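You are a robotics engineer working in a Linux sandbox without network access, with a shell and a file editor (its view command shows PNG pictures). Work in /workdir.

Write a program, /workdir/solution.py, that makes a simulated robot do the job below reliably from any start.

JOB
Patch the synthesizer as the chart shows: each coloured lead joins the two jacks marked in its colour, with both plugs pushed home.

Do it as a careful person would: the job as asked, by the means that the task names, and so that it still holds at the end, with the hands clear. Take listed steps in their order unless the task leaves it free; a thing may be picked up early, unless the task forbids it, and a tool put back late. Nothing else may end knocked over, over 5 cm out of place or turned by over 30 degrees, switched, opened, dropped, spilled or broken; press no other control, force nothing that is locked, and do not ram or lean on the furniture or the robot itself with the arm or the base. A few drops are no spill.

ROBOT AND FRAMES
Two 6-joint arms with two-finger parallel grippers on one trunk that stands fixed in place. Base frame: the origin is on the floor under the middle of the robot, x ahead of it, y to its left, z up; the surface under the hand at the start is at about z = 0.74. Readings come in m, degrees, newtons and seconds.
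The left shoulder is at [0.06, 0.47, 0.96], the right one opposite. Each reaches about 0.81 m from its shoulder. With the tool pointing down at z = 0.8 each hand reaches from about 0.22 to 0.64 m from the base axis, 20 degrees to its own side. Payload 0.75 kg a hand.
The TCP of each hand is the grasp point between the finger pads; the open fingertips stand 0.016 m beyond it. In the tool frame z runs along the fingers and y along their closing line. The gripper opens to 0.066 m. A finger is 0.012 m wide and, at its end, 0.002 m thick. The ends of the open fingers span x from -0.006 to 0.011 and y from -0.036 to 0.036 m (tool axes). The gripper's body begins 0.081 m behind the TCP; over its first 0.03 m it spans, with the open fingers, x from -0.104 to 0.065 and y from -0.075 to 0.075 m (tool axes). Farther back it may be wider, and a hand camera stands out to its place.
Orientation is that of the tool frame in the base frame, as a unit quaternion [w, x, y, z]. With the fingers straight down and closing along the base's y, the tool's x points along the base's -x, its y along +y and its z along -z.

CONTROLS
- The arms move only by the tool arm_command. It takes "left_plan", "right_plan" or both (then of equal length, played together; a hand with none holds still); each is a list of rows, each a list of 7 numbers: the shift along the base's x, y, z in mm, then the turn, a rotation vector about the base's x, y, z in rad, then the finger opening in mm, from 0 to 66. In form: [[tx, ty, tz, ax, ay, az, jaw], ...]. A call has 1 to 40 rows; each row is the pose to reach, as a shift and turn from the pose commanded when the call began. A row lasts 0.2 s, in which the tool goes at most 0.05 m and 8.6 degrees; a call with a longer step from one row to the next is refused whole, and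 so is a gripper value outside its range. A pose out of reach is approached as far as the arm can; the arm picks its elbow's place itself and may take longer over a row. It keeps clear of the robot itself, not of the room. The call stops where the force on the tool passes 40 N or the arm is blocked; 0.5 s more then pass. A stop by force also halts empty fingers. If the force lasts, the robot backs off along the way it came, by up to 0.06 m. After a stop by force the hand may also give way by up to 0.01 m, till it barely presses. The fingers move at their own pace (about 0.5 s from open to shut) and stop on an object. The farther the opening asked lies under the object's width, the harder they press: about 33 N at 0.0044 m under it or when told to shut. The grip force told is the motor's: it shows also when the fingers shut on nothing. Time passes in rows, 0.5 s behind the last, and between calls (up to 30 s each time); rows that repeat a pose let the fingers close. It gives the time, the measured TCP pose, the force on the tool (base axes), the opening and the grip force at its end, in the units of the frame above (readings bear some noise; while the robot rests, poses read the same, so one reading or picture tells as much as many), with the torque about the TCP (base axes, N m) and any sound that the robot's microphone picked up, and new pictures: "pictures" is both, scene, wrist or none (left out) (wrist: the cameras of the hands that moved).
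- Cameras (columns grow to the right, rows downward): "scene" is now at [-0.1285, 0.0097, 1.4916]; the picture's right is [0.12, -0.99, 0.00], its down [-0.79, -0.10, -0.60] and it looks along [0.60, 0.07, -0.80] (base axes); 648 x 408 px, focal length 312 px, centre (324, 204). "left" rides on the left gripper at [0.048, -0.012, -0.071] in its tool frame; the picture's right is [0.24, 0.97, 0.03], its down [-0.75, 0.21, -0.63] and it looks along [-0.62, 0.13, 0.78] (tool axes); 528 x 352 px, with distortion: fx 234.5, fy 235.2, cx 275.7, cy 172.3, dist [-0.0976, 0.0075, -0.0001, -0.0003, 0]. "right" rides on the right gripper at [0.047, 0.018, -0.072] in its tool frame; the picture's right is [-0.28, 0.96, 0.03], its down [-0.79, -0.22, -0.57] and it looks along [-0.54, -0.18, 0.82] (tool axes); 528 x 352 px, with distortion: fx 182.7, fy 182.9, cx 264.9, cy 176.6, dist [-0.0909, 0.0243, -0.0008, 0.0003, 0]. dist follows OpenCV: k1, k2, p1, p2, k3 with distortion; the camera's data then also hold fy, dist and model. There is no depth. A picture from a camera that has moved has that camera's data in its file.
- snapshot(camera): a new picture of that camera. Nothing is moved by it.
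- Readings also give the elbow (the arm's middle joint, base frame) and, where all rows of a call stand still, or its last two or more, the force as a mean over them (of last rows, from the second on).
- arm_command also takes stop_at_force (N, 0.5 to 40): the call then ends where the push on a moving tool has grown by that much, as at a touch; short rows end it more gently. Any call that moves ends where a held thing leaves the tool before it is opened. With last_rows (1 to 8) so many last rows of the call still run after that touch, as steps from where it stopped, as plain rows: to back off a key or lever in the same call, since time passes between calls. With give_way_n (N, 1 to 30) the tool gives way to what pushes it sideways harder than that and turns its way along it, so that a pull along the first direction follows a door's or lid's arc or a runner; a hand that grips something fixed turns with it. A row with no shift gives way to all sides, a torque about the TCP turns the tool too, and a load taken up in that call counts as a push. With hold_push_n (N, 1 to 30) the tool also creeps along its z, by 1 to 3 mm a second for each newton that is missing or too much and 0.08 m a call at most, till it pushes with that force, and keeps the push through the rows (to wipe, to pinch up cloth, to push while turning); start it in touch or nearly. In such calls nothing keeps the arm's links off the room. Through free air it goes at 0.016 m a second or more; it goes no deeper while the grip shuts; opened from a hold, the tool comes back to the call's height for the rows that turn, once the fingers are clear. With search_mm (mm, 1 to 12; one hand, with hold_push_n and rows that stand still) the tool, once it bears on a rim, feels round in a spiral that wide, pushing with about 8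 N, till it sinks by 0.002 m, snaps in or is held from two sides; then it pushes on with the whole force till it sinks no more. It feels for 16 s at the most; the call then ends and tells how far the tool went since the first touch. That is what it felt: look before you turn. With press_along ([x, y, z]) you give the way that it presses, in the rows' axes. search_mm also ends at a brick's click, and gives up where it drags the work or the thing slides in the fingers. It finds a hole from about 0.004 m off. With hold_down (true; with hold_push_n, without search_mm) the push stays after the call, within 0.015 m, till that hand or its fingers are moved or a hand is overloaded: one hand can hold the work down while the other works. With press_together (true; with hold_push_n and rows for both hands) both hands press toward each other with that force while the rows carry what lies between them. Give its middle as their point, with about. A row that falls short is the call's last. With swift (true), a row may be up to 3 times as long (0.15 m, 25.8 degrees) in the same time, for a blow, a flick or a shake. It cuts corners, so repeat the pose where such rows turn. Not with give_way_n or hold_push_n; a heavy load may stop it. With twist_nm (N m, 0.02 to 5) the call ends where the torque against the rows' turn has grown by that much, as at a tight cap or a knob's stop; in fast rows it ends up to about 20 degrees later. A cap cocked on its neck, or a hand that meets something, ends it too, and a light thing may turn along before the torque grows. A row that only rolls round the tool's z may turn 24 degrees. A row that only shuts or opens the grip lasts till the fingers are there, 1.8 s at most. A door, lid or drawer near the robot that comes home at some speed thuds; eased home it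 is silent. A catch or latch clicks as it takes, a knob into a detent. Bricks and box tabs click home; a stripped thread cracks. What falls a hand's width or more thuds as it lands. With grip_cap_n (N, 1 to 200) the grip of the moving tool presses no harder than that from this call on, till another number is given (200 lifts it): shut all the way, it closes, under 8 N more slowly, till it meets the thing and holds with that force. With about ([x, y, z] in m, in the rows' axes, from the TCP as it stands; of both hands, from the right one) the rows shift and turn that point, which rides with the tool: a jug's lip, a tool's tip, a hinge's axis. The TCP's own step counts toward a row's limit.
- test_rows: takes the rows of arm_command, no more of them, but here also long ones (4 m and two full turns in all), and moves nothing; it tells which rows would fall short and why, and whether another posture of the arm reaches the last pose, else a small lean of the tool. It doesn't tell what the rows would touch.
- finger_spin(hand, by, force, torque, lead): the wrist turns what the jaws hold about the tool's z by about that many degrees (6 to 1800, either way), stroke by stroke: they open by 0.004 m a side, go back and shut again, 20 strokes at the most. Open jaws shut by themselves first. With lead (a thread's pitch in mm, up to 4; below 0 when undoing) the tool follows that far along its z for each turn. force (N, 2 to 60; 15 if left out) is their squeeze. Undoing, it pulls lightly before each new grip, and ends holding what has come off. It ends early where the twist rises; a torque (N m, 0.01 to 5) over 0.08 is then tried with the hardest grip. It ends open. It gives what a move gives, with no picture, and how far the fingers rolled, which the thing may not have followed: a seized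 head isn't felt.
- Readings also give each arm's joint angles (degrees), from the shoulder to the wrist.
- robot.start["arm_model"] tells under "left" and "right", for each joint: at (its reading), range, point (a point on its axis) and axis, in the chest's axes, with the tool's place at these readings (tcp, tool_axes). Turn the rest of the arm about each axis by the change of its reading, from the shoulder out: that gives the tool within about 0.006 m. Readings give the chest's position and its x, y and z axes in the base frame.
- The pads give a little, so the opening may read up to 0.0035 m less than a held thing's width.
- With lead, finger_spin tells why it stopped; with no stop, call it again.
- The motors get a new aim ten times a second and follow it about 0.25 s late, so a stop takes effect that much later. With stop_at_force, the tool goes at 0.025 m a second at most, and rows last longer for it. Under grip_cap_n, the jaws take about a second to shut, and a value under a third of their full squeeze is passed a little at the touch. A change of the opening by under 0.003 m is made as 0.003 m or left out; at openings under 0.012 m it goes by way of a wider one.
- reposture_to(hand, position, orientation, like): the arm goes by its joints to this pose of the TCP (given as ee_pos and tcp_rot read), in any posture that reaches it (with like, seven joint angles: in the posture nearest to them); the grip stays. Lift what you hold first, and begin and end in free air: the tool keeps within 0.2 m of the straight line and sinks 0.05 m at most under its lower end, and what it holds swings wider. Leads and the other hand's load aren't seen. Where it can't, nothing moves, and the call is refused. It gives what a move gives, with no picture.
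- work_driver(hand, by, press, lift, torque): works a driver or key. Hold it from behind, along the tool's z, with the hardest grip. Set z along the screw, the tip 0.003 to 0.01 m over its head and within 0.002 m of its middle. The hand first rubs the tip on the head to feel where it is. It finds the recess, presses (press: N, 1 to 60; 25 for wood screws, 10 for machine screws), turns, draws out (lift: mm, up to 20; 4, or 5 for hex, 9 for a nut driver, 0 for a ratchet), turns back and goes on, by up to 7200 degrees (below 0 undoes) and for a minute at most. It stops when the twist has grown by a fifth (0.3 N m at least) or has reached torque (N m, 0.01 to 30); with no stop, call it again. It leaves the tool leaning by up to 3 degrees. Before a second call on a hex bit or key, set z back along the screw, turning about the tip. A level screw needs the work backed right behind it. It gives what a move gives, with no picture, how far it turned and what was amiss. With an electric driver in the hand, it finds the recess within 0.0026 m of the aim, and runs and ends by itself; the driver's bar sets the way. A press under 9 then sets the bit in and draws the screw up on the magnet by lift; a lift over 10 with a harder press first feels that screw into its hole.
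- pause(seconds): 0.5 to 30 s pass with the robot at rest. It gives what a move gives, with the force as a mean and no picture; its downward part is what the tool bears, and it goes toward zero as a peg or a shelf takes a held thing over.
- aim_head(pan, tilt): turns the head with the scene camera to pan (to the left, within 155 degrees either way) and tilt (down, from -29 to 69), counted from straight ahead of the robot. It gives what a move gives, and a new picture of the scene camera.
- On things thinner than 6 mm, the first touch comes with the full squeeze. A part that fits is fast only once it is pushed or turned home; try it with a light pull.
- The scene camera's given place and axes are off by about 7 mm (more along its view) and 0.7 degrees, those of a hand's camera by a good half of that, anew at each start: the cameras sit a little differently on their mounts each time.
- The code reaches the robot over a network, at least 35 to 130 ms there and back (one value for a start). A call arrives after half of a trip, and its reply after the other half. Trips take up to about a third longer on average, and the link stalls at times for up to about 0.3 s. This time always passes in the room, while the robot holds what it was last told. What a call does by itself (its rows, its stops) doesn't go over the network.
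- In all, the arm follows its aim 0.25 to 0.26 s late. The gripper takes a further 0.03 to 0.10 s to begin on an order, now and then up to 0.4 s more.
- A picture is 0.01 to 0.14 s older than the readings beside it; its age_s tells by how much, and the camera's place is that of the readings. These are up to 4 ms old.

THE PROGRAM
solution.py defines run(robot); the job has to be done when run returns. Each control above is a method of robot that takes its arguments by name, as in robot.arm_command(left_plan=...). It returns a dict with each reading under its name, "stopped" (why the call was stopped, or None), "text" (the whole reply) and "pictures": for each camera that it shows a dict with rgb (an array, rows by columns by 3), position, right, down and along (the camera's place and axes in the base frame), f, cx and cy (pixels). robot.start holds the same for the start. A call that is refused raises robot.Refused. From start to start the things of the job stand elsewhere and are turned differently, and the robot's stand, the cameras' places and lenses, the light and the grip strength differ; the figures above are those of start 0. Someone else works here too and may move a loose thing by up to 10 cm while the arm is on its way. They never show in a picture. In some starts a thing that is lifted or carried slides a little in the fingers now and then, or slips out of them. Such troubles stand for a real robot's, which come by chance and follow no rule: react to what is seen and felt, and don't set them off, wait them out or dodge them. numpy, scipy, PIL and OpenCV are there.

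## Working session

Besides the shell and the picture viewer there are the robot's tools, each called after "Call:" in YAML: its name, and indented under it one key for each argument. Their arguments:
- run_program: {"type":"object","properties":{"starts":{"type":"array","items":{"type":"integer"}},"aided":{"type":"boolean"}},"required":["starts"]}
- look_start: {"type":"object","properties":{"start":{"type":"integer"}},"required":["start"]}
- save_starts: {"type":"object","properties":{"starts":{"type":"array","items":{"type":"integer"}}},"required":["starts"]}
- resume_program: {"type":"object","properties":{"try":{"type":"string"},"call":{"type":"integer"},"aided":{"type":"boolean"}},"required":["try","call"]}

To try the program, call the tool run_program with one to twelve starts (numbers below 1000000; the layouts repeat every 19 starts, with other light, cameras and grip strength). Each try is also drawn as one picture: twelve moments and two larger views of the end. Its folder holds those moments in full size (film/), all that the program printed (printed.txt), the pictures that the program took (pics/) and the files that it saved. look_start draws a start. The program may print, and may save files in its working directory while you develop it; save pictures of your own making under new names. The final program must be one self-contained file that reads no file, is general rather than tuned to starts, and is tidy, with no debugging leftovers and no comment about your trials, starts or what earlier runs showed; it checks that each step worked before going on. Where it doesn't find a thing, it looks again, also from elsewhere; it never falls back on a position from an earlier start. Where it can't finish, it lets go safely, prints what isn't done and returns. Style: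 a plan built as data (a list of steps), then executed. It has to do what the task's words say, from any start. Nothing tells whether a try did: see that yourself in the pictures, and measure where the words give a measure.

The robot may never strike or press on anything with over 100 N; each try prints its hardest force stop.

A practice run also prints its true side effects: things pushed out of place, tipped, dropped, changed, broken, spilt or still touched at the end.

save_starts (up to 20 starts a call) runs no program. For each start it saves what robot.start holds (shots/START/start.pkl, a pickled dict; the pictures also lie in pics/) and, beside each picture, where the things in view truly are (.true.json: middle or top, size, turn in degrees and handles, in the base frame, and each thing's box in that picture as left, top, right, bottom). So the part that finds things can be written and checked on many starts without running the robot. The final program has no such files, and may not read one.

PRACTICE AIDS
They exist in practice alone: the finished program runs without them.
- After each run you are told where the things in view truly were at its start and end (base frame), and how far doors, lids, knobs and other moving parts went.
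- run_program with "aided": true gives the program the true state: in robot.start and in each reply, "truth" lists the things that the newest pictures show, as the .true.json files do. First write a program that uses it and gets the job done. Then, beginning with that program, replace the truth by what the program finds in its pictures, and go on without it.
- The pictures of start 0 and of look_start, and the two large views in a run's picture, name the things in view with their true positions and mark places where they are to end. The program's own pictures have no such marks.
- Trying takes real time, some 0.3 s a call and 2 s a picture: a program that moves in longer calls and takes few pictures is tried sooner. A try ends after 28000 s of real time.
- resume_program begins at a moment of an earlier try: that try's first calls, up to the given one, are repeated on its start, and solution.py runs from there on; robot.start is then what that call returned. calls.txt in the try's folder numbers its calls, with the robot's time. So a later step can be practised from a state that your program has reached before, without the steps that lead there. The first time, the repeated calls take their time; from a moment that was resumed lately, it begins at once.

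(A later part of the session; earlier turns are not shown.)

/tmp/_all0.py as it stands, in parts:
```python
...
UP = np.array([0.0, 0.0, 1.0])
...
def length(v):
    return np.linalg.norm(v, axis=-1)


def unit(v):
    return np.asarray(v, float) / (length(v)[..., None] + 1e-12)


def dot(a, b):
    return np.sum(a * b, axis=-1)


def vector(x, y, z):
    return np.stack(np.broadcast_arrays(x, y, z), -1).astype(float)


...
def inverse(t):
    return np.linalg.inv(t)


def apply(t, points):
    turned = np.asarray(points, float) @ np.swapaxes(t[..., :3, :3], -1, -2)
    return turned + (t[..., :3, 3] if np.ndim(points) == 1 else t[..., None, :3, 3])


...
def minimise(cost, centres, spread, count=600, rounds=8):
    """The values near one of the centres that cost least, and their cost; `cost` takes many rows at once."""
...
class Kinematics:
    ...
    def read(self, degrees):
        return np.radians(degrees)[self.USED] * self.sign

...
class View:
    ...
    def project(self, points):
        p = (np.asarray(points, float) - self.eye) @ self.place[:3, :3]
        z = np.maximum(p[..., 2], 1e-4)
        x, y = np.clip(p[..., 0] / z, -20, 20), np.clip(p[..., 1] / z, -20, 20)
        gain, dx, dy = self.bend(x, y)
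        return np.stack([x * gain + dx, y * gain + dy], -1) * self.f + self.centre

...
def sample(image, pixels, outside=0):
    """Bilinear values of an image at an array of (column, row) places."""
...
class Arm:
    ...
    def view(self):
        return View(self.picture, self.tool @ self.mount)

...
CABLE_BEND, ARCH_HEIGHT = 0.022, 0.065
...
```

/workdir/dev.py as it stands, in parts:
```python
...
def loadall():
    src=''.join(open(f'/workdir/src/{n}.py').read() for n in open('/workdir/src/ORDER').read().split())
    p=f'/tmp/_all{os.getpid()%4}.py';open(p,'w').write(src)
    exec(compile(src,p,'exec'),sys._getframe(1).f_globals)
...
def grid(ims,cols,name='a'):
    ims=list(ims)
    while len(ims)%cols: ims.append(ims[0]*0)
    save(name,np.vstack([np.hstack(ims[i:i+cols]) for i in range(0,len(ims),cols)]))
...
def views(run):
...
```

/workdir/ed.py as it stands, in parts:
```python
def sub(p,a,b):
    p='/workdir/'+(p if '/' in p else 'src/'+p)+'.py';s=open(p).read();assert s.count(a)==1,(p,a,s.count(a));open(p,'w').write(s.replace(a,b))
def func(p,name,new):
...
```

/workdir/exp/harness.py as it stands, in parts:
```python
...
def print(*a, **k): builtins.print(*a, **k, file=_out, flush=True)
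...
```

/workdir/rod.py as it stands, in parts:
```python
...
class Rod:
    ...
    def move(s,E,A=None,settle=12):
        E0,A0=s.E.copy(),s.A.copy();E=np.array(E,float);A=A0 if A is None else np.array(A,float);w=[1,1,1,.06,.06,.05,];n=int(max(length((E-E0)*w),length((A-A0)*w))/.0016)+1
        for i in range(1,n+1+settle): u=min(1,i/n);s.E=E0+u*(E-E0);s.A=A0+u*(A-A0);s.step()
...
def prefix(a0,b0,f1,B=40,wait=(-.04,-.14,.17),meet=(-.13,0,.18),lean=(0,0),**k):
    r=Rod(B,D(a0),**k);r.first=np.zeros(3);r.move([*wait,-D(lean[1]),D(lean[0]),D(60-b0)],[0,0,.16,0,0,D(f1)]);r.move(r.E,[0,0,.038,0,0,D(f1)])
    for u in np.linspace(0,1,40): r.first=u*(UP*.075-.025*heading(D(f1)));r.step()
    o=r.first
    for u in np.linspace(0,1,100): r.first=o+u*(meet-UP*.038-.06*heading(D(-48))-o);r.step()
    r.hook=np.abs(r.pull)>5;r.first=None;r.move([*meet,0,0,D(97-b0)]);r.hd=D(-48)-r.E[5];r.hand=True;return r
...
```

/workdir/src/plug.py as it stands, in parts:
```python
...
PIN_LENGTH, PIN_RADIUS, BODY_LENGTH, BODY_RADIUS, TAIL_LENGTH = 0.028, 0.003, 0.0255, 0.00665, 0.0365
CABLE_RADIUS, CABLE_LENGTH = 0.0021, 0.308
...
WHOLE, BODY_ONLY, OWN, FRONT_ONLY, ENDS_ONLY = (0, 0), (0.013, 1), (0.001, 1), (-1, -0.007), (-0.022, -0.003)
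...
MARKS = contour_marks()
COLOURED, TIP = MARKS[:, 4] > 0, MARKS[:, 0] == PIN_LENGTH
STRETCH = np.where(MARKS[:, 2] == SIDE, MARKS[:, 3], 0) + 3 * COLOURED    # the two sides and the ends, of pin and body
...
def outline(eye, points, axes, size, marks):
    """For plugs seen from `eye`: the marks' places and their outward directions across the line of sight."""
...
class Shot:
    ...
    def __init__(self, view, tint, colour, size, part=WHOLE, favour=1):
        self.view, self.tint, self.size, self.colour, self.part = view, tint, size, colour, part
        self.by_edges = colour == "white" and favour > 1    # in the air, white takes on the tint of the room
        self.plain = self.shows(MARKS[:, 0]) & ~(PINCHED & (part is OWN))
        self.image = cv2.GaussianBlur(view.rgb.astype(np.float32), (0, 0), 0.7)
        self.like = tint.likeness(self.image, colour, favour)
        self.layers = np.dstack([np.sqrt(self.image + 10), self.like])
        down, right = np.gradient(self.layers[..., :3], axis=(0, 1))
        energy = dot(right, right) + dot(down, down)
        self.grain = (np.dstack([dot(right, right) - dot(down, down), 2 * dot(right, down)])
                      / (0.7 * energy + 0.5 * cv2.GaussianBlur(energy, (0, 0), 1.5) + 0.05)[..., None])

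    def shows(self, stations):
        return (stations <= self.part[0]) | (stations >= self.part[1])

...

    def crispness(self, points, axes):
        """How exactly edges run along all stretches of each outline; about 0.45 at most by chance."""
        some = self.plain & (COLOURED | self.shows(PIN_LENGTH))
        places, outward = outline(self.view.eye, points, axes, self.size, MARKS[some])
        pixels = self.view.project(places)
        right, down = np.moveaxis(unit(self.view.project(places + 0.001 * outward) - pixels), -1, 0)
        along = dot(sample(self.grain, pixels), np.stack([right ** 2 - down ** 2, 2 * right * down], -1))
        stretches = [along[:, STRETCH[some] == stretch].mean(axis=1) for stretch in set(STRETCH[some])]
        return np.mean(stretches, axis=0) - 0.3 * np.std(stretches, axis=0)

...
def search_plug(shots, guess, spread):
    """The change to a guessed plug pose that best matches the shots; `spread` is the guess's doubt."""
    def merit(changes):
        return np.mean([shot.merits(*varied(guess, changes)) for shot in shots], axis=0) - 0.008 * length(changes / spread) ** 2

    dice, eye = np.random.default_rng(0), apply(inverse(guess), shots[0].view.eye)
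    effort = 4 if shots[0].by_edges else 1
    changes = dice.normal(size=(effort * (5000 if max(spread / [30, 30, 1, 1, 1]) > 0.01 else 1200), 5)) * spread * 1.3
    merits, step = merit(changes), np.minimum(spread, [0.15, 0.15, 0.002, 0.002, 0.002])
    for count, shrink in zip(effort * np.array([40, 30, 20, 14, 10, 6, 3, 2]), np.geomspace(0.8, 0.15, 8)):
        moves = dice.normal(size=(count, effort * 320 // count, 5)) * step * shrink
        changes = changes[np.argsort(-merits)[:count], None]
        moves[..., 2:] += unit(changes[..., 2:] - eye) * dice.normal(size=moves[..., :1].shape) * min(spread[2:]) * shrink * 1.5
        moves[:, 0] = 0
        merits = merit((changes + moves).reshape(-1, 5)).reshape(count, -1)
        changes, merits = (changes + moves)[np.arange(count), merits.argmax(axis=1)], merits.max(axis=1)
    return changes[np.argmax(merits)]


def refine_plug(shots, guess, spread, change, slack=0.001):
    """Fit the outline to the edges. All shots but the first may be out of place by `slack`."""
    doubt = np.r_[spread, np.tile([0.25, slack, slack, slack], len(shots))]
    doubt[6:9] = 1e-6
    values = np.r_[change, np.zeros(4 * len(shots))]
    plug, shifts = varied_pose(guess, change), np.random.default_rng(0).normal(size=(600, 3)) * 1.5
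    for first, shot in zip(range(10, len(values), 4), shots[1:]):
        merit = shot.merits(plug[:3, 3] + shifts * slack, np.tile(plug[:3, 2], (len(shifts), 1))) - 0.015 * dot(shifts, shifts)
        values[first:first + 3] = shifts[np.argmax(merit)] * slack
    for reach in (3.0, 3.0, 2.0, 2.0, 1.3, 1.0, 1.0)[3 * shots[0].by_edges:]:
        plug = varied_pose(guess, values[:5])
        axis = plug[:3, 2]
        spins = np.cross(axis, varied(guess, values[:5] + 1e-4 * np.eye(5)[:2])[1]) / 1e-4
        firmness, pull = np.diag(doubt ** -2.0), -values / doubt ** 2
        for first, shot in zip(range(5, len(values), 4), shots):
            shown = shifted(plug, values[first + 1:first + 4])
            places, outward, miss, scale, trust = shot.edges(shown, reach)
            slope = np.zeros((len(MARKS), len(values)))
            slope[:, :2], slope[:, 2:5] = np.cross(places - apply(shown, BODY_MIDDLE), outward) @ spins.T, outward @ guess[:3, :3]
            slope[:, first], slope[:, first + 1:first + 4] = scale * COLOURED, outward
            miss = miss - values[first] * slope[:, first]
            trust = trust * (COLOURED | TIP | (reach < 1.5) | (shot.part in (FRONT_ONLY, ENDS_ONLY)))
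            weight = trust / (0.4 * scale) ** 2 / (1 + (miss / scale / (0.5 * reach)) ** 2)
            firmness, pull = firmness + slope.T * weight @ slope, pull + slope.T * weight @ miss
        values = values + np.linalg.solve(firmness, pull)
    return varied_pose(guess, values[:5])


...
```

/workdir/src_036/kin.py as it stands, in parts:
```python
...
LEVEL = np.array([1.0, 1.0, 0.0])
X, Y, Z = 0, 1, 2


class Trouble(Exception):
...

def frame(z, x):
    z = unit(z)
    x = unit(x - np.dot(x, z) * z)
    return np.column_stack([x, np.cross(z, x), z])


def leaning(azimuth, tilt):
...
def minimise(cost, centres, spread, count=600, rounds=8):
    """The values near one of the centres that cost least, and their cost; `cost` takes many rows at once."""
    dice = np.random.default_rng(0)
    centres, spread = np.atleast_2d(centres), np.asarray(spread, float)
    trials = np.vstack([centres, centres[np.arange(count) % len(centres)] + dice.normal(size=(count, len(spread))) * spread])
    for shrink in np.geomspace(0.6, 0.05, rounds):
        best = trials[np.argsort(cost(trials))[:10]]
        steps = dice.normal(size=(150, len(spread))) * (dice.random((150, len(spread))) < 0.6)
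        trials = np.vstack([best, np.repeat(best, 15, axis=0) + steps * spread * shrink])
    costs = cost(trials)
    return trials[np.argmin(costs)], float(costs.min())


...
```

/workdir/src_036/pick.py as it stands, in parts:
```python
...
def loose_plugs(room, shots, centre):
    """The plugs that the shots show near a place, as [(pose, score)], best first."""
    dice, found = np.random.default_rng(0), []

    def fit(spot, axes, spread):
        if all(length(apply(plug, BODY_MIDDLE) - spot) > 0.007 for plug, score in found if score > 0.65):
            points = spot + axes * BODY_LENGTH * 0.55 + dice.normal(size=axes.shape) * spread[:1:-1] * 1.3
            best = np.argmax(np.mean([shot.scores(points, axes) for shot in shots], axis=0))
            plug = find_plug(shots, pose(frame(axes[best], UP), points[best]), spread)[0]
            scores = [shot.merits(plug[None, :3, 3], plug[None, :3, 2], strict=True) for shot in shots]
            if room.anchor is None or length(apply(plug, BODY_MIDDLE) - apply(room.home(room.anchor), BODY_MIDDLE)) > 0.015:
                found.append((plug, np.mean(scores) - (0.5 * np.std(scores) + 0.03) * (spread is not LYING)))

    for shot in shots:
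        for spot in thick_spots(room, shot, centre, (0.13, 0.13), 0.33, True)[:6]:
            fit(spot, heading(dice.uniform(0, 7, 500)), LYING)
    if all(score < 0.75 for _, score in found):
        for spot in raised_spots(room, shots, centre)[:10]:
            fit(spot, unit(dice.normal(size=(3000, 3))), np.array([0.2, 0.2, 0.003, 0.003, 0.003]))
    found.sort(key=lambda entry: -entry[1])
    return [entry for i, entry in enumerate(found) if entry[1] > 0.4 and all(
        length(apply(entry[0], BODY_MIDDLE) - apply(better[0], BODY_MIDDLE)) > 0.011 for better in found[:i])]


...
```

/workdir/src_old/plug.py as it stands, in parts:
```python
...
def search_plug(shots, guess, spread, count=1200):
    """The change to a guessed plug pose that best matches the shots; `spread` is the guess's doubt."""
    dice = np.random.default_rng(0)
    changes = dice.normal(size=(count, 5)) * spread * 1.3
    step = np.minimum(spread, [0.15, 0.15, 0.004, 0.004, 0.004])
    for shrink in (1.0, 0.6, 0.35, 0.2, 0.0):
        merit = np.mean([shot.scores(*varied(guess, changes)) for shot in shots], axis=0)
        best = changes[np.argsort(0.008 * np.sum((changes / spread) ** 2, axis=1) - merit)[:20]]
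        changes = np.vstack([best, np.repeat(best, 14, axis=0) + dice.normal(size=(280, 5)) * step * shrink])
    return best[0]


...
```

```bash
cd /workdir && cat dev.py ed.py wk.py wb.py sm.py vw.py sc.py seg.sh rod.py; ls runs | tail -15; ls runs/036_start25 | head -70
```

```text
import pickle,glob,os,sys
def load(*names):
    src=''.join(open(f'/workdir/src/{n}.py').read() for n in names)
    open('/tmp/_all.py','w').write(src)
    exec(compile(src,'/tmp/_all.py','exec'),sys._getframe(1).f_globals)
import numpy as np,cv2
from scipy.spatial.transform import Rotation
np.set_printoptions(precision=4,suppress=True,linewidth=200)
def toolof(r,h):
    w=list(r[h+'_tcp_rot']);T=np.eye(4);T[:3,:3]=Rotation.from_quat(w[1:]+w[:1]).as_matrix();T[:3,3]=r[h+'_ee_pos'];return T
def rundir(n): return glob.glob(f'/workdir/runs/{int(n):03d}_*')[0]
def log(n): return pickle.load(open(rundir(n)+'/log.pkl','rb'))
def save(name,rgb): cv2.imwrite('/workdir/v/'+name+'.png',np.ascontiguousarray(rgb[...,::-1]) if rgb.ndim==3 else rgb)
def logof(name): return pickle.load(open('/workdir/runs/'+name+'/log.pkl','rb'))
import zlib,io
def loadall():
    src=''.join(open(f'/workdir/src/{n}.py').read() for n in open('/workdir/src/ORDER').read().split())
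    p=f'/tmp/_all{os.getpid()%4}.py';open(p,'w').write(src)
    exec(compile(src,p,'exec'),sys._getframe(1).f_globals)
def kept(path):
    g=sys.modules['__main__'].__dict__
    class U(pickle.Unpickler):
        def persistent_load(self,p): return None if p=='robot' else g[p]
    if not path.startswith('/'): path='/workdir/runs/'+path
    o=U(io.BytesIO(zlib.decompress(open(path,'rb').read()))).load()
    if hasattr(o[0],'arms'):
        for t in [a.tint for a in o[0].arms]+[o[0].head_tint]: t.__dict__={**g['Tint']().__dict__,**t.__dict__}
    return o
rad=np.radians
def drawplug(view,plug,size,px=300,label='',span=.05):
    g=sys.modules['__main__'].__dict__
    P,_=g['outline'](view.eye,plug[None,:3,3],plug[None,:3,2],size,g['MARKS']);p=view.project(P[0])
    c=view.project(plug[:3,3]-.004*plug[:3,2]);half=max(np.abs(p-c).max()*1.35,20)
    k=px/2/half;sg=-1 if view.rgb.shape[0]==352 else 1
    M=np.array([[sg*k,0,px/2-sg*k*c[0]],[0,sg*k,px/2-sg*k*c[1]]])
    im=cv2.warpAffine(view.rgb,M,(px,px),flags=cv2.INTER_CUBIC)
    for q in p@M[:,:2].T+M[:,2]: cv2.circle(im,tuple(int(round(x*16)) for x in q),16,(0,255,255),-1,cv2.LINE_AA,4)
    cv2.putText(im,label,(3,12),0,.4,(255,255,0),1)
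    return im
def grid(ims,cols,name='a'):
    ims=list(ims)
    while len(ims)%cols: ims.append(ims[0]*0)
    save(name,np.vstack([np.hstack(ims[i:i+cols]) for i in range(0,len(ims),cols)]))
def oldrig(s):
    "a rig from the survey checkpoints of run 008, in the new form"
    g=sys.modules['__main__'].__dict__
    rig,sv=kept(f'008_start{s}/state_95.bin')[:2]
    rig.arms=[rig.arms['left'],rig.arms['right']];room=rig.room=g['Room'](sv.__dict__['panel'],sv.__dict__['size'])
    v=kept(f'008_start{s}/keep_73_scene.bin');rig.head_picture=v.picture;rig.head_error=np.linalg.inv(v.told)@v.place
    rig.head_tint=g['Tint']();rig.head_tint.learn(v,room.panel,room.size)
    room.chart,room.chart_size,_=g['find_chart'](v,rig.head_tint,room.table)
    for a,n in zip(rig.arms,('87_scanleft','92_scanright')):
        a.hold=a.held=None;a.tint=g['Tint']();a.tint.learn(kept(f'008_start{s}/keep_{n}.bin'),room.panel,room.size);a.reading=g['parked'](a)-a.offset
    return rig
PAIRS={'red': (0, 2), 'orange': (3, 8), 'yellow': (1, 10), 'green': (4, 18), 'teal': (11, 13), 'blue': (12, 19), 'purple': (5, 20), 'pink': (6, 21), 'white': (7, 22)}
def views(run):
    "({n: View}, entries, fits, rig) of a run"
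    g=sys.modules['__main__'].__dict__;run=str(run)
    d=rundir(run) if run.isdigit() else '/workdir/runs/%03d_start%s'%(int(run.split('_')[0]),run.split('_')[1])
    V,F=pickle.load(open(d+'/views.pkl','rb'))
    class L(dict):
        def __missing__(s,n): e=V[n];s[n]=g['View']({**e['picture'],'rgb':cv2.imdecode(e['picture']['rgb'],1)},e['place']);return s[n]
    rig=kept(sorted(glob.glob(d+'/state_*'),key=lambda p:int(p.split('_')[-1][:-4]))[0])[0];W=L()
    def shot(n,part=None,colour=None,favour=4):
        c=V[n]['cam'];return g['Shot'](W[n],rig.head_tint if c=='scene' else rig.arms[c=='right'].tint,colour or V[n]['colour'],rig.room.size,part or g['WHOLE'],favour)
    return shot,V,F,rig
def sub(p,a,b):
    p='/workdir/'+(p if '/' in p else 'src/'+p)+'.py';s=open(p).read();assert s.count(a)==1,(p,a,s.count(a));open(p,'w').write(s.replace(a,b))
def func(p,name,new):
    "replace a top-level def/class or a method by new text"
    import re
    p='/workdir/'+(p if '/' in p else 'src/'+p)+'.py';s=open(p).read()
    m=list(re.finditer(r'^( *)(def|class) '+name+r'\b',s,re.M));assert len(m)==1,(name,len(m));m=m[0]
    e=re.compile(r'\n+(?=\n {0,%d}\S)'%len(m.group(1))).search(s,m.end())
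    end=e.start() if e else len(s.rstrip('\n'))
    open(p,'w').write(s[:m.start()]+new.strip('\n')+s[end:] if new else s[:m.start()].rstrip('\n')+s[end:])
from wv import *
import time
kind=sys.argv[1];ims=[];t0=time.time();out=[]
for f in W:
    e=f['views'][0];rel=inverse(e['tool'])@f['guess'];k=f['who']
    if k=='see_plug': k='catch' if f['act'][0]=='C' else 'ready' if rel[2,2]>.75 else 'pin'
    if k=='catch' and f['spread'][0]<.1: k='swing'
    if k not in kind.split(','): continue
    part=dict(catch=WHOLE,swing=WHOLE,ready=BODY_ONLY,pin=FRONT_ONLY,see_held=OWN,see_slant=FRONT_ONLY,pick_up=WHOLE,see_standing=OWN)[k]
    vs=[vw(e) for e in f['views']];guess=f['guess']
    if k=='see_held': guess=e['tool']@guess
    shots=[Shot(v,tint(f),'white',f['size']*(BLOOM if part is OWN else 1),part,1 if k=='pick_up' else KNOWN) for v in vs]
    p,s=find_plug(shots,guess,f['spread'],.004 if k=='catch' else .0005)
    dpx=length(vs[0].project(apply(p,UP*[[0],[-.03]]))-vs[0].project(apply(f['plug'],UP*[[0],[-.03]]))).max()
    out.append((s[0],dpx))
    if s[0]<float(sys.argv[2]) or dpx>2.5: ims.append(drawplug(vs[0],p,f['size'],132,'%s:%d %.2f'%(f['run'][3:],f['n'][0],s[0])))
print(len(out),len(ims),np.percentile(np.array(out),[5,25,50,75,95],axis=0).T,(time.time()-t0)/len(out));grid(ims,12)
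from dev import *; loadall()
# collect white fits with their pictures
out=[]
for d in sorted(glob.glob('/workdir/runs/0[23]*_start*')):
    if not os.path.exists(d+'/views.pkl') or int(d.split('/')[-1][:3])<26: continue
    run='%d_%s'%(int(d.split('/')[-1][:3]),d.split('start')[1])
    try: shot,V,F,rig=views(run)
    except Exception as e: print(run,e);continue
    import re
    acts=[(int(m[1]),m[2]) for m in re.finditer(r'\[(\d+) t=\d+\] ([A-Z_]+) ',open(d+'/out.txt').read())]
    fs=[f for f in F if f['colour']=='white']
    for f in fs:
        a=[x for n,x in acts if n<f['n'][0]];f['act']=a[-1] if a else '';f['run']=run;f['size']=rig.room.size
        f['views']=[V[n] for n in f['n']];f['tint']=rig.arms[V[f['n'][0]]['cam']=='right'].tint.__dict__
    out+=fs
    if fs: print(run,len(fs),end='; ')
pickle.dump(out,open('/tmp/white.pkl','wb'))
print(Counter((f['act'],f['who']) for f in out))
import sys,glob,re
# sm.py RUN [start]: one line a lead
for d in sorted(glob.glob('/workdir/runs/%03d_start%s'%(int(sys.argv[1]),sys.argv[2] if len(sys.argv)>2 else '*')),key=lambda p:int(p.split('start')[1])):
    out=[];col=None
    for l in open(d+'/out.txt'):
        m=re.match(r'\[(\d+) t=\d+\] (PICK_UP|HAND_OVER|CATCH_OTHER_END|PLUG_IN|SHOW_PLUG|PUT_DOWN|SHED_CABLE) (.*)',l)
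        if m:
            w=m[3].split();c=[x for x in w if x not in('left','right') and not x.isdigit()];c=c[0] if c else col;h=[x for x in w if x in('left','right')]
            if c!=col:out.append('\n  '+c+':');col=c
            out.append({'PICK_UP':'P','HAND_OVER':'H','CATCH_OTHER_END':'C','PLUG_IN':'I','SHOW_PLUG':'S','PUT_DOWN':'D','SHED_CABLE':'SHED'}[m[2]]+(h[0][0] if m[2]=='PLUG_IN' else '')+m[1])
        elif '@ brushed' in l: out[-1]+='b'
        elif '@ deep' in l: out[-1]+='.'
        elif l.startswith(('TROUBLE','Trouble','NOT ','GAVE','SEATED','Not ')): out.append('<'+l.strip().replace('TROUBLE ','').replace('Trouble: ','').replace('the ','')[:60]+'>')
        elif 'thud' in l: out.append('THUD')
        elif re.match(r'\w*(Error|Exception)',l): out.append(l.strip())
    print(d.split('_')[-1],' '.join(out))
from dev import *; loadall()
# vw.py cols scale run:n,n,a-b ...   views with fits drawn (scale 'z' = zoom on the fits)
cols,s=int(sys.argv[1]),sys.argv[2];ims=[]
for spec in sys.argv[3:]:
    run,ns=spec.split(':');d=rundir(run) if run.isdigit() else '/workdir/runs/%03d_start%s'%(int(run.split('_')[0]),run.split('_')[1])
    V,F=pickle.load(open(d+'/views.pkl','rb'))
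    for t in ns.split(','):
        if t=='last': sel=[max(V)]
        elif t[0].isdigit(): a,b=(t.split('-')*2)[:2];sel=[n for n in V if int(a)<=n<=int(b)]
        else: sel=[n for n in V if V[n]['who']==t]
        for n in sel:
            e=V[n];v=View({**e['picture'],'rgb':cv2.imdecode(e['picture']['rgb'],1)},e['place']);fs=[f for f in F if n in f['n']]
            lab='%s:%d %s %s '%(run,n,e['cam'][0],e['who'][:9])+' '.join('%.2f'%f['scores'][f['n'].index(n)] for f in fs[-4:])
            if s=='z':
                if fs: ims.append(drawplug(v,fs[-1]['plug'],1.0,256,lab))
                continue
            im=v.rgb;k=float(s);flip=im.shape[0]==352
            if flip: M=np.array([[-k,0,527*k],[0,-k,351*k]])
            else: c=v.project([.5,.06,.79]);M=np.array([[1.6*k,0,k*(264-1.6*c[0])],[0,1.6*k,k*(176-1.6*c[1])]])
            im=cv2.warpAffine(im,M,(int(528*k),int(352*k)),flags=cv2.INTER_CUBIC)
            for f in fs:
                P=outline(v.eye,f['plug'][None,:3,3],f['plug'][None,:3,2],1.0,MARKS)[0][0]
                for q in v.project(P)@M[:,:2].T+M[:,2]: cv2.circle(im,tuple(int(x) for x in q),0,(0,255,255),-1)
            cv2.putText(im,lab,(4,13),0,.42,(255,255,0),1);ims.append(im)
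grid(ims,cols)
from dev import *; loadall()
# sc.py cols run:n|who|last ... : head pictures zoomed on the synth
ims=[]
for spec in sys.argv[2:]:
  run,ns=spec.split(':');shot,V,F,rig=views(run);S=[n for n in V if V[n]['cam']=='scene']
  for t in ns.split(','):
    if t[0].isdigit(): a,b=(t.split('-')*2)[:2];sel=[n for n in S if int(a)<=n<=int(b)]
    elif t=='last': sel=S[-1:]
    else: sel=[n for n in S if V[n]['who']==t][1:]
    for n in sel:
        v=shot(n,colour='red').view;c=v.project(rig.room.panel[:3,3]+[.02,0,.04]);k=2.0;M=np.array([[k,0,200-k*c[0]],[0,k,140-k*c[1]]])
        im=cv2.warpAffine((255*(v.rgb/255.)**.75).astype(np.uint8),M,(400,270),flags=cv2.INTER_CUBIC);cv2.putText(im,run.split('_')[-1]+':'+str(n),(3,264),0,.45,(255,255,0),1)
        ims.append(im)
grid(ims,int(sys.argv[1]))
#!/bin/bash
# seg.sh run_start from to [grep -v pattern]
r=$(printf %03d ${1%_*})_start${1#*_}
/workdir/o.sh $r | awk -v a=$2 -v b=$3 '/^\[/{n=substr($1,2)+0} n>=a&&n<=b' | grep -v "${4:-mv \|fit \|opt }" | sed 's/ t=[0-9]*\]//;s/^\[//' | cut -c1-${W:-150}
import os; os.environ['OPENBLAS_NUM_THREADS']='1'
from dev import *; loadall(); import copy
N,H=22,0.0148;I3=np.eye(3);D=np.radians
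def hat(v): return np.cross(I3,v[...,None,:])
def expm(v):
    a=length(v)[...,None,None]+1e-12;K=hat(v)/a;return I3+np.sin(a)*K+(1-np.cos(a))*(K@K)
def logm(R):
    v=np.stack([R[...,2,1]-R[...,1,2],R[...,0,2]-R[...,2,0],R[...,1,0]-R[...,0,1]],-1)/2;s=length(v)+1e-12
    return v*(np.arctan2(s,(np.trace(R,axis1=-1,axis2=-2)-1)/2)/s)[...,None]
BALLS=np.array([(x,s*y,z,r) for x,y,z,r in[(2,8,6,9),(0,10,-6,12),(-1,13,-20,17),(-4,19,-45,27),(-4,19,-70,30),(0,18,-100,32),(0,54,-100,27)] for s in(1,-1)]+[(49,-12,-72,14),(40,-12,-90,12),(-45,0,-125,18),(-82,0,-110,25),(0,0,-135,32)])/1000
MX=np.maximum.outer(np.arange(N),np.arange(N));FAR=np.abs(np.subtract.outer(np.arange(N),np.arange(N)))>2
class Rod:
    def __init__(s,B,a0,seed=0,lg=(.042,.056),kf=(8,20),rest=(.3,1)):
        g=np.random.default_rng(seed);s.B=B;s.k=(g.uniform(*lg,B)**3/H)[:,None,None];s.tau=g.uniform(*kf,B)[:,None,None]*H
        u=np.exp(-.5*((np.arange(N+1)-N/2-g.normal(size=(B,1)))*H/g.uniform(.02,.045,(B,1)))**2)
        s.rest=(u/u.sum(1,keepdims=True)*np.pi*g.uniform(*rest,(B,1)))[...,None]*heading(g.uniform(0,7,B))[:,None]
        s.A=np.array([0,0,.42,0,0,a0]);ang=np.pi-4*np.arctan(np.exp(-(np.arange(N)+.5)*H/.025))
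        s.R=np.tile(about(Z,a0)@about(Y,ang),(B,1,1,1));s.mf=np.zeros((B,N+1,3));s.ff=np.zeros((B,N,3));s.th=None;s.RB=None;s.first=None;s.hand=False;s.obst=np.zeros((0,4));s.p=s.nodes()
        s.A[3:5]=.2*heading(a0+np.pi/2)[:2]
        for _ in range(60): s.step()
        R=s.R[:,-1];s.RB=expm(np.cross(R[...,2],-UP))@R;s.E=np.r_[s.p[:,-1].mean(0),0,0,0];s.off=s.p[:,-1]-s.E[:3];s.hd=0
    def nodes(s): return s.A[:3]+H*np.cumsum(s.R[...,2],1)
    def step(s):
        B=s.B;p=s.nodes();RA=turn(s.A[3:6]*LEVEL)@about(Z,s.A[5]);free=s.RB is None
        if not free: L=turn(s.E[3:6]*LEVEL)
        F=np.concatenate([np.tile(RA,(B,1,1,1)),s.R,(s.R[:,-1] if free else L@about(Z,s.E[5])@s.RB)[:,None]],1)
        th=logm(F[:,:-1].swapaxes(-1,-2)@F[:,1:])
        if s.th is not None: s.mf+=4*(th-s.th);s.mf*=np.minimum(1,s.tau/(length(s.mf)[...,None]+1e-12))
        s.th=th;M=(F[:,:-1]@(s.k*((th-s.rest)*[1,1,.8]+s.mf))[...,None])[...,0]
        f=np.zeros((B,N,3));f[...,2]=-H;W=np.tile(I3*.15,(B,N,1,1))
        if free: f[:,-1,2]-=.2;M[:,-1]=0
        else:
            s.off*=.95;f[:,-1]+=300*(s.E[:3]+s.off-p[:,-1]);W[:,-1]+=300*I3
            n=np.maximum(.003-p[...,2],0)*30;f[...,2]+=n;s.ff-=5*(p-s.p)*LEVEL;s.ff*=np.minimum(1,.7*n/(length(s.ff)+1e-12))[...,None];f+=s.ff;W+=(p[...,2]<.0035)[...,None,None]*np.diag([3,3,30])
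            ob=[s.obst,[[*(s.A[:3]-RA[:,2]*d),.010] for d in(.016,.03)],[[*(s.E[:3]-L[:,2]*d),r] for d,r in((.016,.01),(.03,.01),(.044,.008),(.056,.008))]]
            if s.hand: T=grasp(pose(L@leaning(s.E[5]+s.hd,0),s.E[:3]-L[:,2]*.038),READY,.42);ob.append(np.c_[apply(T,BALLS[:,:3]),BALLS[:,3]])
            if s.first is not None: T=grasp(pose(RA@leaning(0,0),s.A[:3]-RA[:,2]*.038+s.first),READY,.42);ob.append(np.c_[apply(T,BALLS[:,:3]),BALLS[:,3]])
            ob=np.vstack(ob)
            for q,rr,kk in((np.broadcast_to(ob[:,:3],(B,len(ob),3)),np.tile(ob[:,3],(N,1)),30),(p,FAR*.012,30)):
                d2=dot(p,p)[...,None]+dot(q,q)[:,None]-2*p@q.swapaxes(1,2);b,i,j=np.nonzero((d2<rr**2)&(rr>0));d=p[b,i]-q[b,j];u=unit(d)
                np.add.at(f,(b,i),kk*u*(rr[i,j]-length(d))[:,None]);np.add.at(W,(b,i),kk*(1+(q is p))*u[:,None]*u[...,None]+3*I3)
        s.pull=300*length(s.E[:3]-p[:,-1]) if not free else 0;s.p=p;S=np.cumsum(f[:,::-1],1)[:,::-1];t=s.R[...,2];g=M[:,1:]-M[:,:-1]+H*np.cross(t,S)
        C=np.cumsum(W[:,::-1],1)[:,::-1];K=hat(t)*H;U=K.swapaxes(-1,-2).reshape(B,3*N,3)@(C@K).transpose(0,2,1,3).reshape(B,3,3*N)
        Hs=np.where(UPPER,U,U.swapaxes(1,2))+4*s.k*(LAPF if free else LAP);Hs[:,DI,DI]+=np.repeat(H*np.maximum(dot(S,t),0),3,1)
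        dx=np.linalg.solve(Hs,g.reshape(B,-1,1)).reshape(B,N,3);dx*=np.minimum(1,.25/(length(dx).max(1)+1e-12))[:,None,None];s.R=expm(dx)@s.R
    def move(s,E,A=None,settle=12):
        E0,A0=s.E.copy(),s.A.copy();E=np.array(E,float);A=A0 if A is None else np.array(A,float);w=[1,1,1,.06,.06,.05,];n=int(max(length((E-E0)*w),length((A-A0)*w))/.0016)+1
        for i in range(1,n+1+settle): u=min(1,i/n);s.E=E0+u*(E-E0);s.A=A0+u*(A-A0);s.step()
LAP=np.kron(2*np.eye(N)-np.eye(N,k=1)-np.eye(N,k=-1),I3);LAPF=LAP.copy();LAPF[-3:,-3:]=I3*1.01;UPPER=np.kron(np.triu(np.ones((N,N))),np.ones((3,3)))>0;DI=np.arange(3*N)
def prefix(a0,b0,f1,B=40,wait=(-.04,-.14,.17),meet=(-.13,0,.18),lean=(0,0),**k):
    r=Rod(B,D(a0),**k);r.first=np.zeros(3);r.move([*wait,-D(lean[1]),D(lean[0]),D(60-b0)],[0,0,.16,0,0,D(f1)]);r.move(r.E,[0,0,.038,0,0,D(f1)])
    for u in np.linspace(0,1,40): r.first=u*(UP*.075-.025*heading(D(f1)));r.step()
    o=r.first
    for u in np.linspace(0,1,100): r.first=o+u*(meet-UP*.038-.06*heading(D(-48))-o);r.step()
    r.hook=np.abs(r.pull)>5;r.first=None;r.move([*meet,0,0,D(97-b0)]);r.hd=D(-48)-r.E[5];r.hand=True;return r
def finish(r,jack,f2,ways):
    r=copy.deepcopy(r);jack=np.r_[jack,0]
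    for place,lean,side,hd in ways: r.move([*place,*(lean*heading(side+np.pi/2))[:2],hd-r.hd])
    for z in(.108,.058): r.move([*jack[:2],z,0,0,D(f2)-r.hd])
    p=r.p;m=(p[:,1:]+p[:,:-1])/2;q=np.hstack([p,m]);r.near=np.where(q[...,2]<.02,length((q-jack)*LEVEL),1).min(1)
    r.move([*jack[:2],.038,0,0,r.E[5]]);r.high=r.p[...,2].max(1);r.hand=False;r.move(r.E,settle=40);r.jack=jack;return r
def draw(r,lab):
    im=np.full((250,250,3),255,np.uint8);P=lambda p:np.int32(np.stack([125-(p[...,1]-r.jack[1]/2)*850,140-(p[...,0]-r.jack[0]/2)*850],-1))
    for p,n,h in zip(r.p,r.near,r.high): cv2.polylines(im,[P(p)],False,(220,0,0) if n<.014 else (0,160,0) if h>.12 else (90,90,200),1,cv2.LINE_AA)
    cv2.circle(im,tuple(P(np.zeros(3)).tolist()),6,(0,0,0),-1);cv2.circle(im,tuple(P(r.jack).tolist()),6,(0,0,0),2);cv2.putText(im,lab+' n%d h%d'%((r.near<.014).sum(),(r.high>.12).sum()),(3,12),0,.4,(0,0,0));return im
033_start3
034_start12
035_start12
036_start20
036_start25
036_start26
036_start28
036_start29
036_start30
036_start32
036_start33
036_start34
036_start35
036_start36
036_start56
calls.txt
film
film.png
log.pkl
out.txt
pics
printed.txt
solution.py
state_1018.bin
state_102.bin
state_1030.bin
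state_1075.bin
state_1091.bin
state_1103.bin
state_1119.bin
state_1144.bin
state_1156.bin
state_118.bin
state_141.bin
state_153.bin
state_217.bin
state_233.bin
state_243.bin
state_255.bin
state_271.bin
state_295.bin
state_307.bin
state_333.bin
state_349.bin
state_359.bin
state_371.bin
state_387.bin
state_412.bin
state_424.bin
state_450.bin
state_466.bin
state_478.bin
state_510.bin
state_531.bin
state_543.bin
state_573.bin
state_593.bin
state_605.bin
state_621.bin
state_643.bin
state_655.bin
state_684.bin
state_706.bin
state_722.bin
state_732.bin
state_74.bin
state_744.bin
state_760.bin
state_783.bin
state_795.bin
state_825.bin
state_841.bin
state_851.bin
state_863.bin
state_879.bin
state_90.bin
state_900.bin
state_912.bin
state_939.bin
state_955.bin
state_965.bin
state_977.bin
state_993.bin
views.pkl
```

```bash
cd /workdir && python sc.py 3 36_25:last 36_29:last 36_33:last 36_35:lay_loop | head; python sm.py 36 35; python sm.py 36 25
```

```text
start35 
  red: P74 H90 C102 Il126.. H147 <left hand does not see red plug> H152 <left arm cannot go straight there> H157 <left hand does not see red plug> D160 P165 <red plug is no longer where it was seen> P184 H199 <right hand does not see red plug> H204 <right hand does not see red plug> H209 <right hand does not see red plug> D214 P219 <left hand missed plug> P243 H260 <right arm cannot go straight there> H263 <right arm cannot go straight there> H266 <right arm cannot go straight there> D269 P274 H293 H304 Il317.. 
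  orange: P344 H360 H370 C382 Il398bb...... S499 <orange plug does not find its jack> Il502bb.. <NOT SNAPPED> S569 <orange plug does not go home> H573 C585 Il601bb... H672 <there is no clear way for right arm> H674 <there is no clear way for right arm> H674 <there is no clear way for right arm> D674 P679 H698 <right arm cannot go straight there> H701 <right arm cannot go straight there> H704 <right arm cannot go straight there> D707 THUD P712 <there is no clear way for left arm> P726 <there is no clear way for left arm> P740 <there is no clear way for left arm> P754 <there is no clear way for left arm> <GAVE UP orange> 
  yellow: P768 H784 H794 C806 Il822... H857 Il869bb.. 
  green: P931 H947 C959 Ir975.. H1003 Ir1015.. 
  teal: P1044 H1060 C1072 Ir1088.. H1112 Ir1124... S1167 <teal plug does not find its jack> Ir1170b.. 
  blue: P1213 H1229 H1239 C1251 Ir1267.. H1292 Ir1304.. 
  purple: P1332 H1348 H1358 C1370 Ir1386.. H1410 Ir1422.. 
  pink: P1450 H1466 H1476 C1488 Ir1504.. H1531 Ir1543.. 
  white: P1574 H1594 C1606 Ir1630.. H1652 Ir1664.. 
  orange: P1690 <there is no clear way for left arm> P1704 <there is no clear way for left arm> P1718 <there is no clear way for left arm> P1732 <there is no clear way for left arm> <GAVE UP orange> <SEATED 17>
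start25 
  red: P74 H90 C102 Il118.. H141 Il153bb.. 
  orange: P217 H233 H243 C255 Il271.. H295 Il307.. 
  yellow: P333 H349 H359 C371 Il387.. H412 Il424.. 
  green: P450 H466 C478 Ir510.. H531 Ir543.. 
  teal: P573 H593 C605 Ir621.. H643 Ir655.. 
  blue: P684 <right hand missed plug> P706 H722 H732 C744 Ir760.. H783 Ir795.. 
  purple: P825 H841 H851 C863 Ir879.. H900 Ir912.. 
  pink: P939 H955 H965 C977 Ir993.. H1018 Ir1030.... 
  white: P1075 H1091 C1103 Ir1119.. H1144 Ir1156.. <SEATED 18>
```

View /workdir/v/a.png

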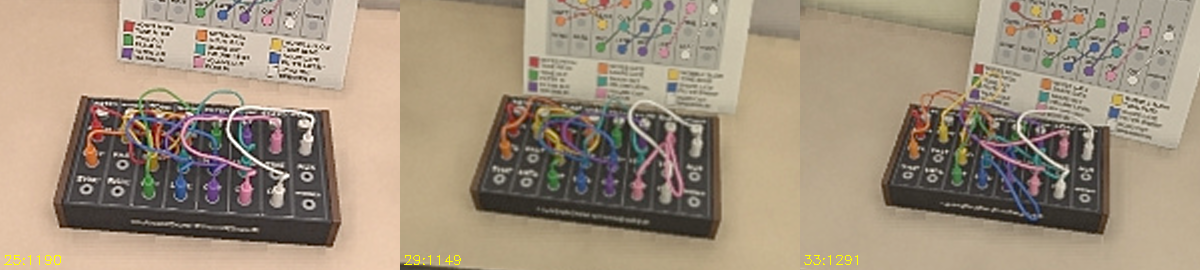

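```bash
cd /workdir && cat > r9.py <<'E'
from rod import *
import time
t0=time.time()
rs=[prefix(a0,b0,f1,B=24,seed=i) for i,(a0,b0,f1) in enumerate([(-48,60,-45),(-20,100,-60)])]
L=(N-0)*H
print('L',L,time.time()-t0)
for elev in (20,35,50,65):
  for lean in (0.3,1.0):
    res=[]
    u=unit(vector(-np.cos(D(elev)),0,np.sin(D(elev))));tail=vector(np.sin(lean),0,np.cos(lean))
    bends=(1-np.sqrt(.501+.5*u[2]))+(1-np.sqrt(.501-.5*dot(u,tail)))
    for r0 in rs:
      r=copy.deepcopy(r0)
      for s in (.03,.022,.014):
        ch=L-s-2*CABLE_BEND*bends;E=UP*.038+u*ch
        r.move([*E,0,lean,D(-48)-r.hd],settle=25)
        n=np.cross([0,1,0],u);d=r.p-UP*.038;a=d@u
        st=.125
        i=np.argmax(a>st,1);f=((st-a[np.arange(r.B),i-1])/(a[np.arange(r.B),i]-a[np.arange(r.B),i-1]))[:,None]
        q=d[np.arange(r.B),i-1]*(1-f)+d[np.arange(r.B),i]*f
        res.append(np.c_[q@n,q[:,1],(i+f[:,0])*H,r.pull])
    res=np.array(res).reshape(2,3,-1,4).transpose(1,0,2,3).reshape(3,-1,4)
    print(elev,lean,'sag',(res[...,0].mean(1)*1e3).round(),(res[...,0].std(1)*1e3).round(),'lat',(res[...,1].mean(1)*1e3).round(),(res[...,1].std(1)*1e3).round(),'arc',(res[...,2].mean(1)*1e3).round(),'pull',np.median(res[...,3],1).round(2),round(time.time()-t0))
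E
python r9.py; grep -h "fit see_plug" runs/036_start2[59]/out.txt | head -3; cat cg.py | head -30
```

```text
L 0.3256 2.2390384674072266
20 0.3 sag [-43. -38. -33.] [11. 11. 11.] lat [-28. -27. -25.] [13. 12. 11.] arc [157. 151. 145.] pull [0.27 0.28 0.29] 3
20 1.0 sag [-45. -39. -33.] [9. 9. 8.] lat [-26. -25. -22.] [11. 10.  8.] arc [153. 147. 142.] pull [0.27 0.28 0.31] 4
35 0.3 sag [-36. -33. -28.] [14. 14. 13.] lat [-30. -28. -26.] [15. 13. 12.] arc [157. 151. 145.] pull [0.28 0.29 0.3 ] 4
35 1.0 sag [-40. -35. -29.] [11. 11. 10.] lat [-28. -26. -23.] [12. 11.  9.] arc [153. 147. 141.] pull [0.29 0.3  0.32] 5
50 0.3 sag [-26. -23. -19.] [19. 18. 17.] lat [-32. -31. -28.] [16. 15. 13.] arc [158. 152. 146.] pull [0.28 0.29 0.3 ] 5
50 1.0 sag [-32. -28. -23.] [15. 15. 13.] lat [-30. -28. -25.] [15. 13. 11.] arc [153. 147. 141.] pull [0.29 0.3  0.32] 6
65 0.3 sag [-11.  -7.  -4.] [25. 24. 23.] lat [-36. -34. -31.] [16. 14. 13.] arc [160. 153. 147.] pull [0.28 0.29 0.3 ] 7
65 1.0 sag [-18. -14. -10.] [19. 19. 18.] lat [-34. -31. -28.] [16. 14. 12.] arc [155. 148. 142.] pull [0.29 0.3  0.31] 7
[93 t=133]   fit see_plug 0.90 d 1.7 -0.0 -0.3 tilt -0.9 -2.8
[95 t=136]   fit see_plug 0.92 0.91 d -0.4 -0.9 0.3 tilt 0.8 0.1
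[104 t=146]   fit see_plug 0.94 d 6.6 16.1 0.4 tilt 0.9 3.6
import sys,glob,re
for d in sorted(glob.glob('/workdir/runs/%03d_start*'%int(sys.argv[1])),key=lambda p:int(p.split('start')[1])):
    out=[];inc=False
    for l in open(d+'/out.txt'):
        m=re.match(r'\[(\d+) t=\d+\] (PICK_UP|HAND_OVER|CATCH_OTHER_END|PLUG_IN|SHOW_PLUG|PUT_DOWN) (.*)',l)
        if m: inc=m[2][0]+m[2][1].lower()
        m=re.search(r'grip (\w) 0 ([\d.]+)',l)
        if m and inc in sys.argv[2].split(','): out.append(m[1]+m[2])
    print(d.split('_')[-1],' '.join(out))
```

```bash
cd /workdir && cp -r src src_036b && cat > e1.py <<'E'
from ed import *
sub('kin','X, Y, Z = 0, 1, 2\n','X, Y, Z = 0, 1, 2\nDICE = np.random.default_rng(0)\n')
func('kin','frame','''
def frame(z, x):
    z = unit(z)
    x = unit(x - dot(x, z)[..., None] * z)
    return np.stack(np.broadcast_arrays(x, np.cross(z, x), z), -1)
''')
sub('kin','    dice = np.random.default_rng(0)\n','')
sub('kin','+ dice.normal(size=(count','+ DICE.normal(size=(count')
sub('kin','steps = dice.normal(size=(150, len(spread))) * (dice.random','steps = DICE.normal(size=(150, len(spread))) * (DICE.random')
sub('plug','    dice, eye = np.random.default_rng(0), apply(inverse(guess), shots[0].view.eye)\n    effort = 4 if shots[0].by_edges else 1\n','    eye, effort = apply(inverse(guess), shots[0].view.eye), 4 if shots[0].by_edges else 1\n')
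s=open('src/plug.py').read().replace('dice.normal','DICE.normal').replace('np.random.default_rng(0).normal','DICE.normal');open('src/plug.py','w').write(s)
sub('pick','    dice, found = np.random.default_rng(0), []\n','    found = []\n')
s=open('src/pick.py').read().replace('dice.','DICE.');open('src/pick.py','w').write(s)
sub('plug','''colour == "white" and favour > 1    # in the air''','''colour == "white" and favour > 1 and part is not OWN    # in the air''')
func('plug','crispness','''
    def edginess(self, places, outward):
        """From -1 to 1: how exactly an edge runs through each place, across its outward direction."""
        pixels = self.view.project(places)
        right, down = np.moveaxis(unit(self.view.project(places + 0.001 * outward) - pixels), -1, 0)
        return dot(sample(self.grain, pixels), np.stack([right ** 2 - down ** 2, 2 * right * down], -1))

    def crispness(self, points, axes):
        """How exactly edges run along all stretches of each outline; about 0.45 at most by chance."""
        some = self.plain & (COLOURED | self.shows(PIN_LENGTH))
        along = self.edginess(*outline(self.view.eye, points, axes, self.size, MARKS[some]))
        stretches = [along[:, STRETCH[some] == stretch].mean(axis=1) for stretch in set(STRETCH[some])]
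        return np.mean(stretches, axis=0) - 0.3 * np.std(stretches, axis=0)
''')
open('src/plug.py','a').write('''

def trace_cable(shot, points, way):
    """Shift, tilt and bend a row of points along `way` until the shot shows the cable there."""
    modes, spread = np.linspace(-1, 1, len(points))[:, None] ** np.arange(3)[:, None, None] * way, [0.028, 0.008, 0.003]

    def cost(v):
        places = points + np.tensordot(v, modes, 1)
        across = unit(np.cross(np.gradient(places, axis=1), places - shot.view.eye))
        edges = np.array([shot.edginess(places + side * CABLE_RADIUS * across, across).mean(axis=1) for side in (-1, 1)])
        core = sample(shot.like, shot.view.project(places)).mean(axis=1)
        crispness = (edges.min(axis=0) + edges.mean(axis=0)) / 2
        return 0.015 * length(v / spread) ** 2 - crispness - (core - crispness) * (0.2 if shot.by_edges else 0.6)

    values, least = minimise(cost, np.zeros(3), spread, 12000, 10)
    return points + np.tensordot(values, modes, 1), -least
''')
E
python e1.py; cat wv.py; cat > tc.py <<'E'
from dev import *; loadall()
import time,re
# cable tracing on dangling leads
ims=[];res=[]
for run in sys.argv[2:]:
    shot,V,F,rig=views(run)
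    for f in F:
        if f['who']=='see_plug' and abs(f['spread'][2]-.025)<1e-6 and (f['colour']=='white')==(sys.argv[1]=='w') and f['scores'][0]>.45:
            s=shot(f['n'][0]);p=f['plug'];true=apply(p,-UP*.04)+UP*.04
            out=[]
            for k in range(3):
                g=true+DICE.normal(size=3)*[.015,.015,0];u=unit(UP+DICE.normal(size=3)*.2);pts=g+np.outer(np.linspace(-.025,.025,11),u)
                t0=time.time();q,m=trace_cable(s,pts,unit(np.cross(u,g-s.view.eye)));out.append((q,m))
            px=[s.view.project(q) for q,m in out];c=s.view.project(true);M=np.array([[-1.2,0,80+1.2*c[0]],[0,-1.2,60+1.2*c[1]]])
            im=cv2.warpAffine(s.view.rgb,M,(160,120))
            for P in px:
                for q in P@M[:,:2].T+M[:,2]: cv2.circle(im,tuple(int(round(x)) for x in q),0,(0,255,255),-1)
            cv2.putText(im,' '.join('%.2f'%m for q,m in out),(2,10),0,.35,(255,255,0));ims.append(im);res+=[m for q,m in out]
print(time.time()-t0,np.percentile(res,[0,5,25,50,75]));grid(ims[:32],8)
E
python tc.py w 36_20 36_25 36_26 36_28 36_29 36_30 36_32 36_33 36_34 36_35 36_36 36_56
```

```text
from dev import *; loadall()
W=pickle.load(open('/tmp/white.pkl','rb'))
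def vw(e): return View({**e['picture'],'rgb':cv2.imdecode(e['picture']['rgb'],1)},e['place'])
def tint(f): t=Tint();t.__dict__.update(f['tint']);return t
if __name__=='__main__':
    sel=[f for f in W if f['act']=='CATCH_OTHER_END' and f['spread'][0]>0.1 and f['run'] not in('36_20',)]
    print(len(sel))
    grid([drawplug(vw(f['views'][0]),f['plug'],f['size'],144,'%s:%d %.2f'%(f['run'],f['n'][0],f['scores'][0])) for f in sel],11)
0.04882478713989258 [0.1578 0.3405 0.4645 0.6945 0.7978]
```

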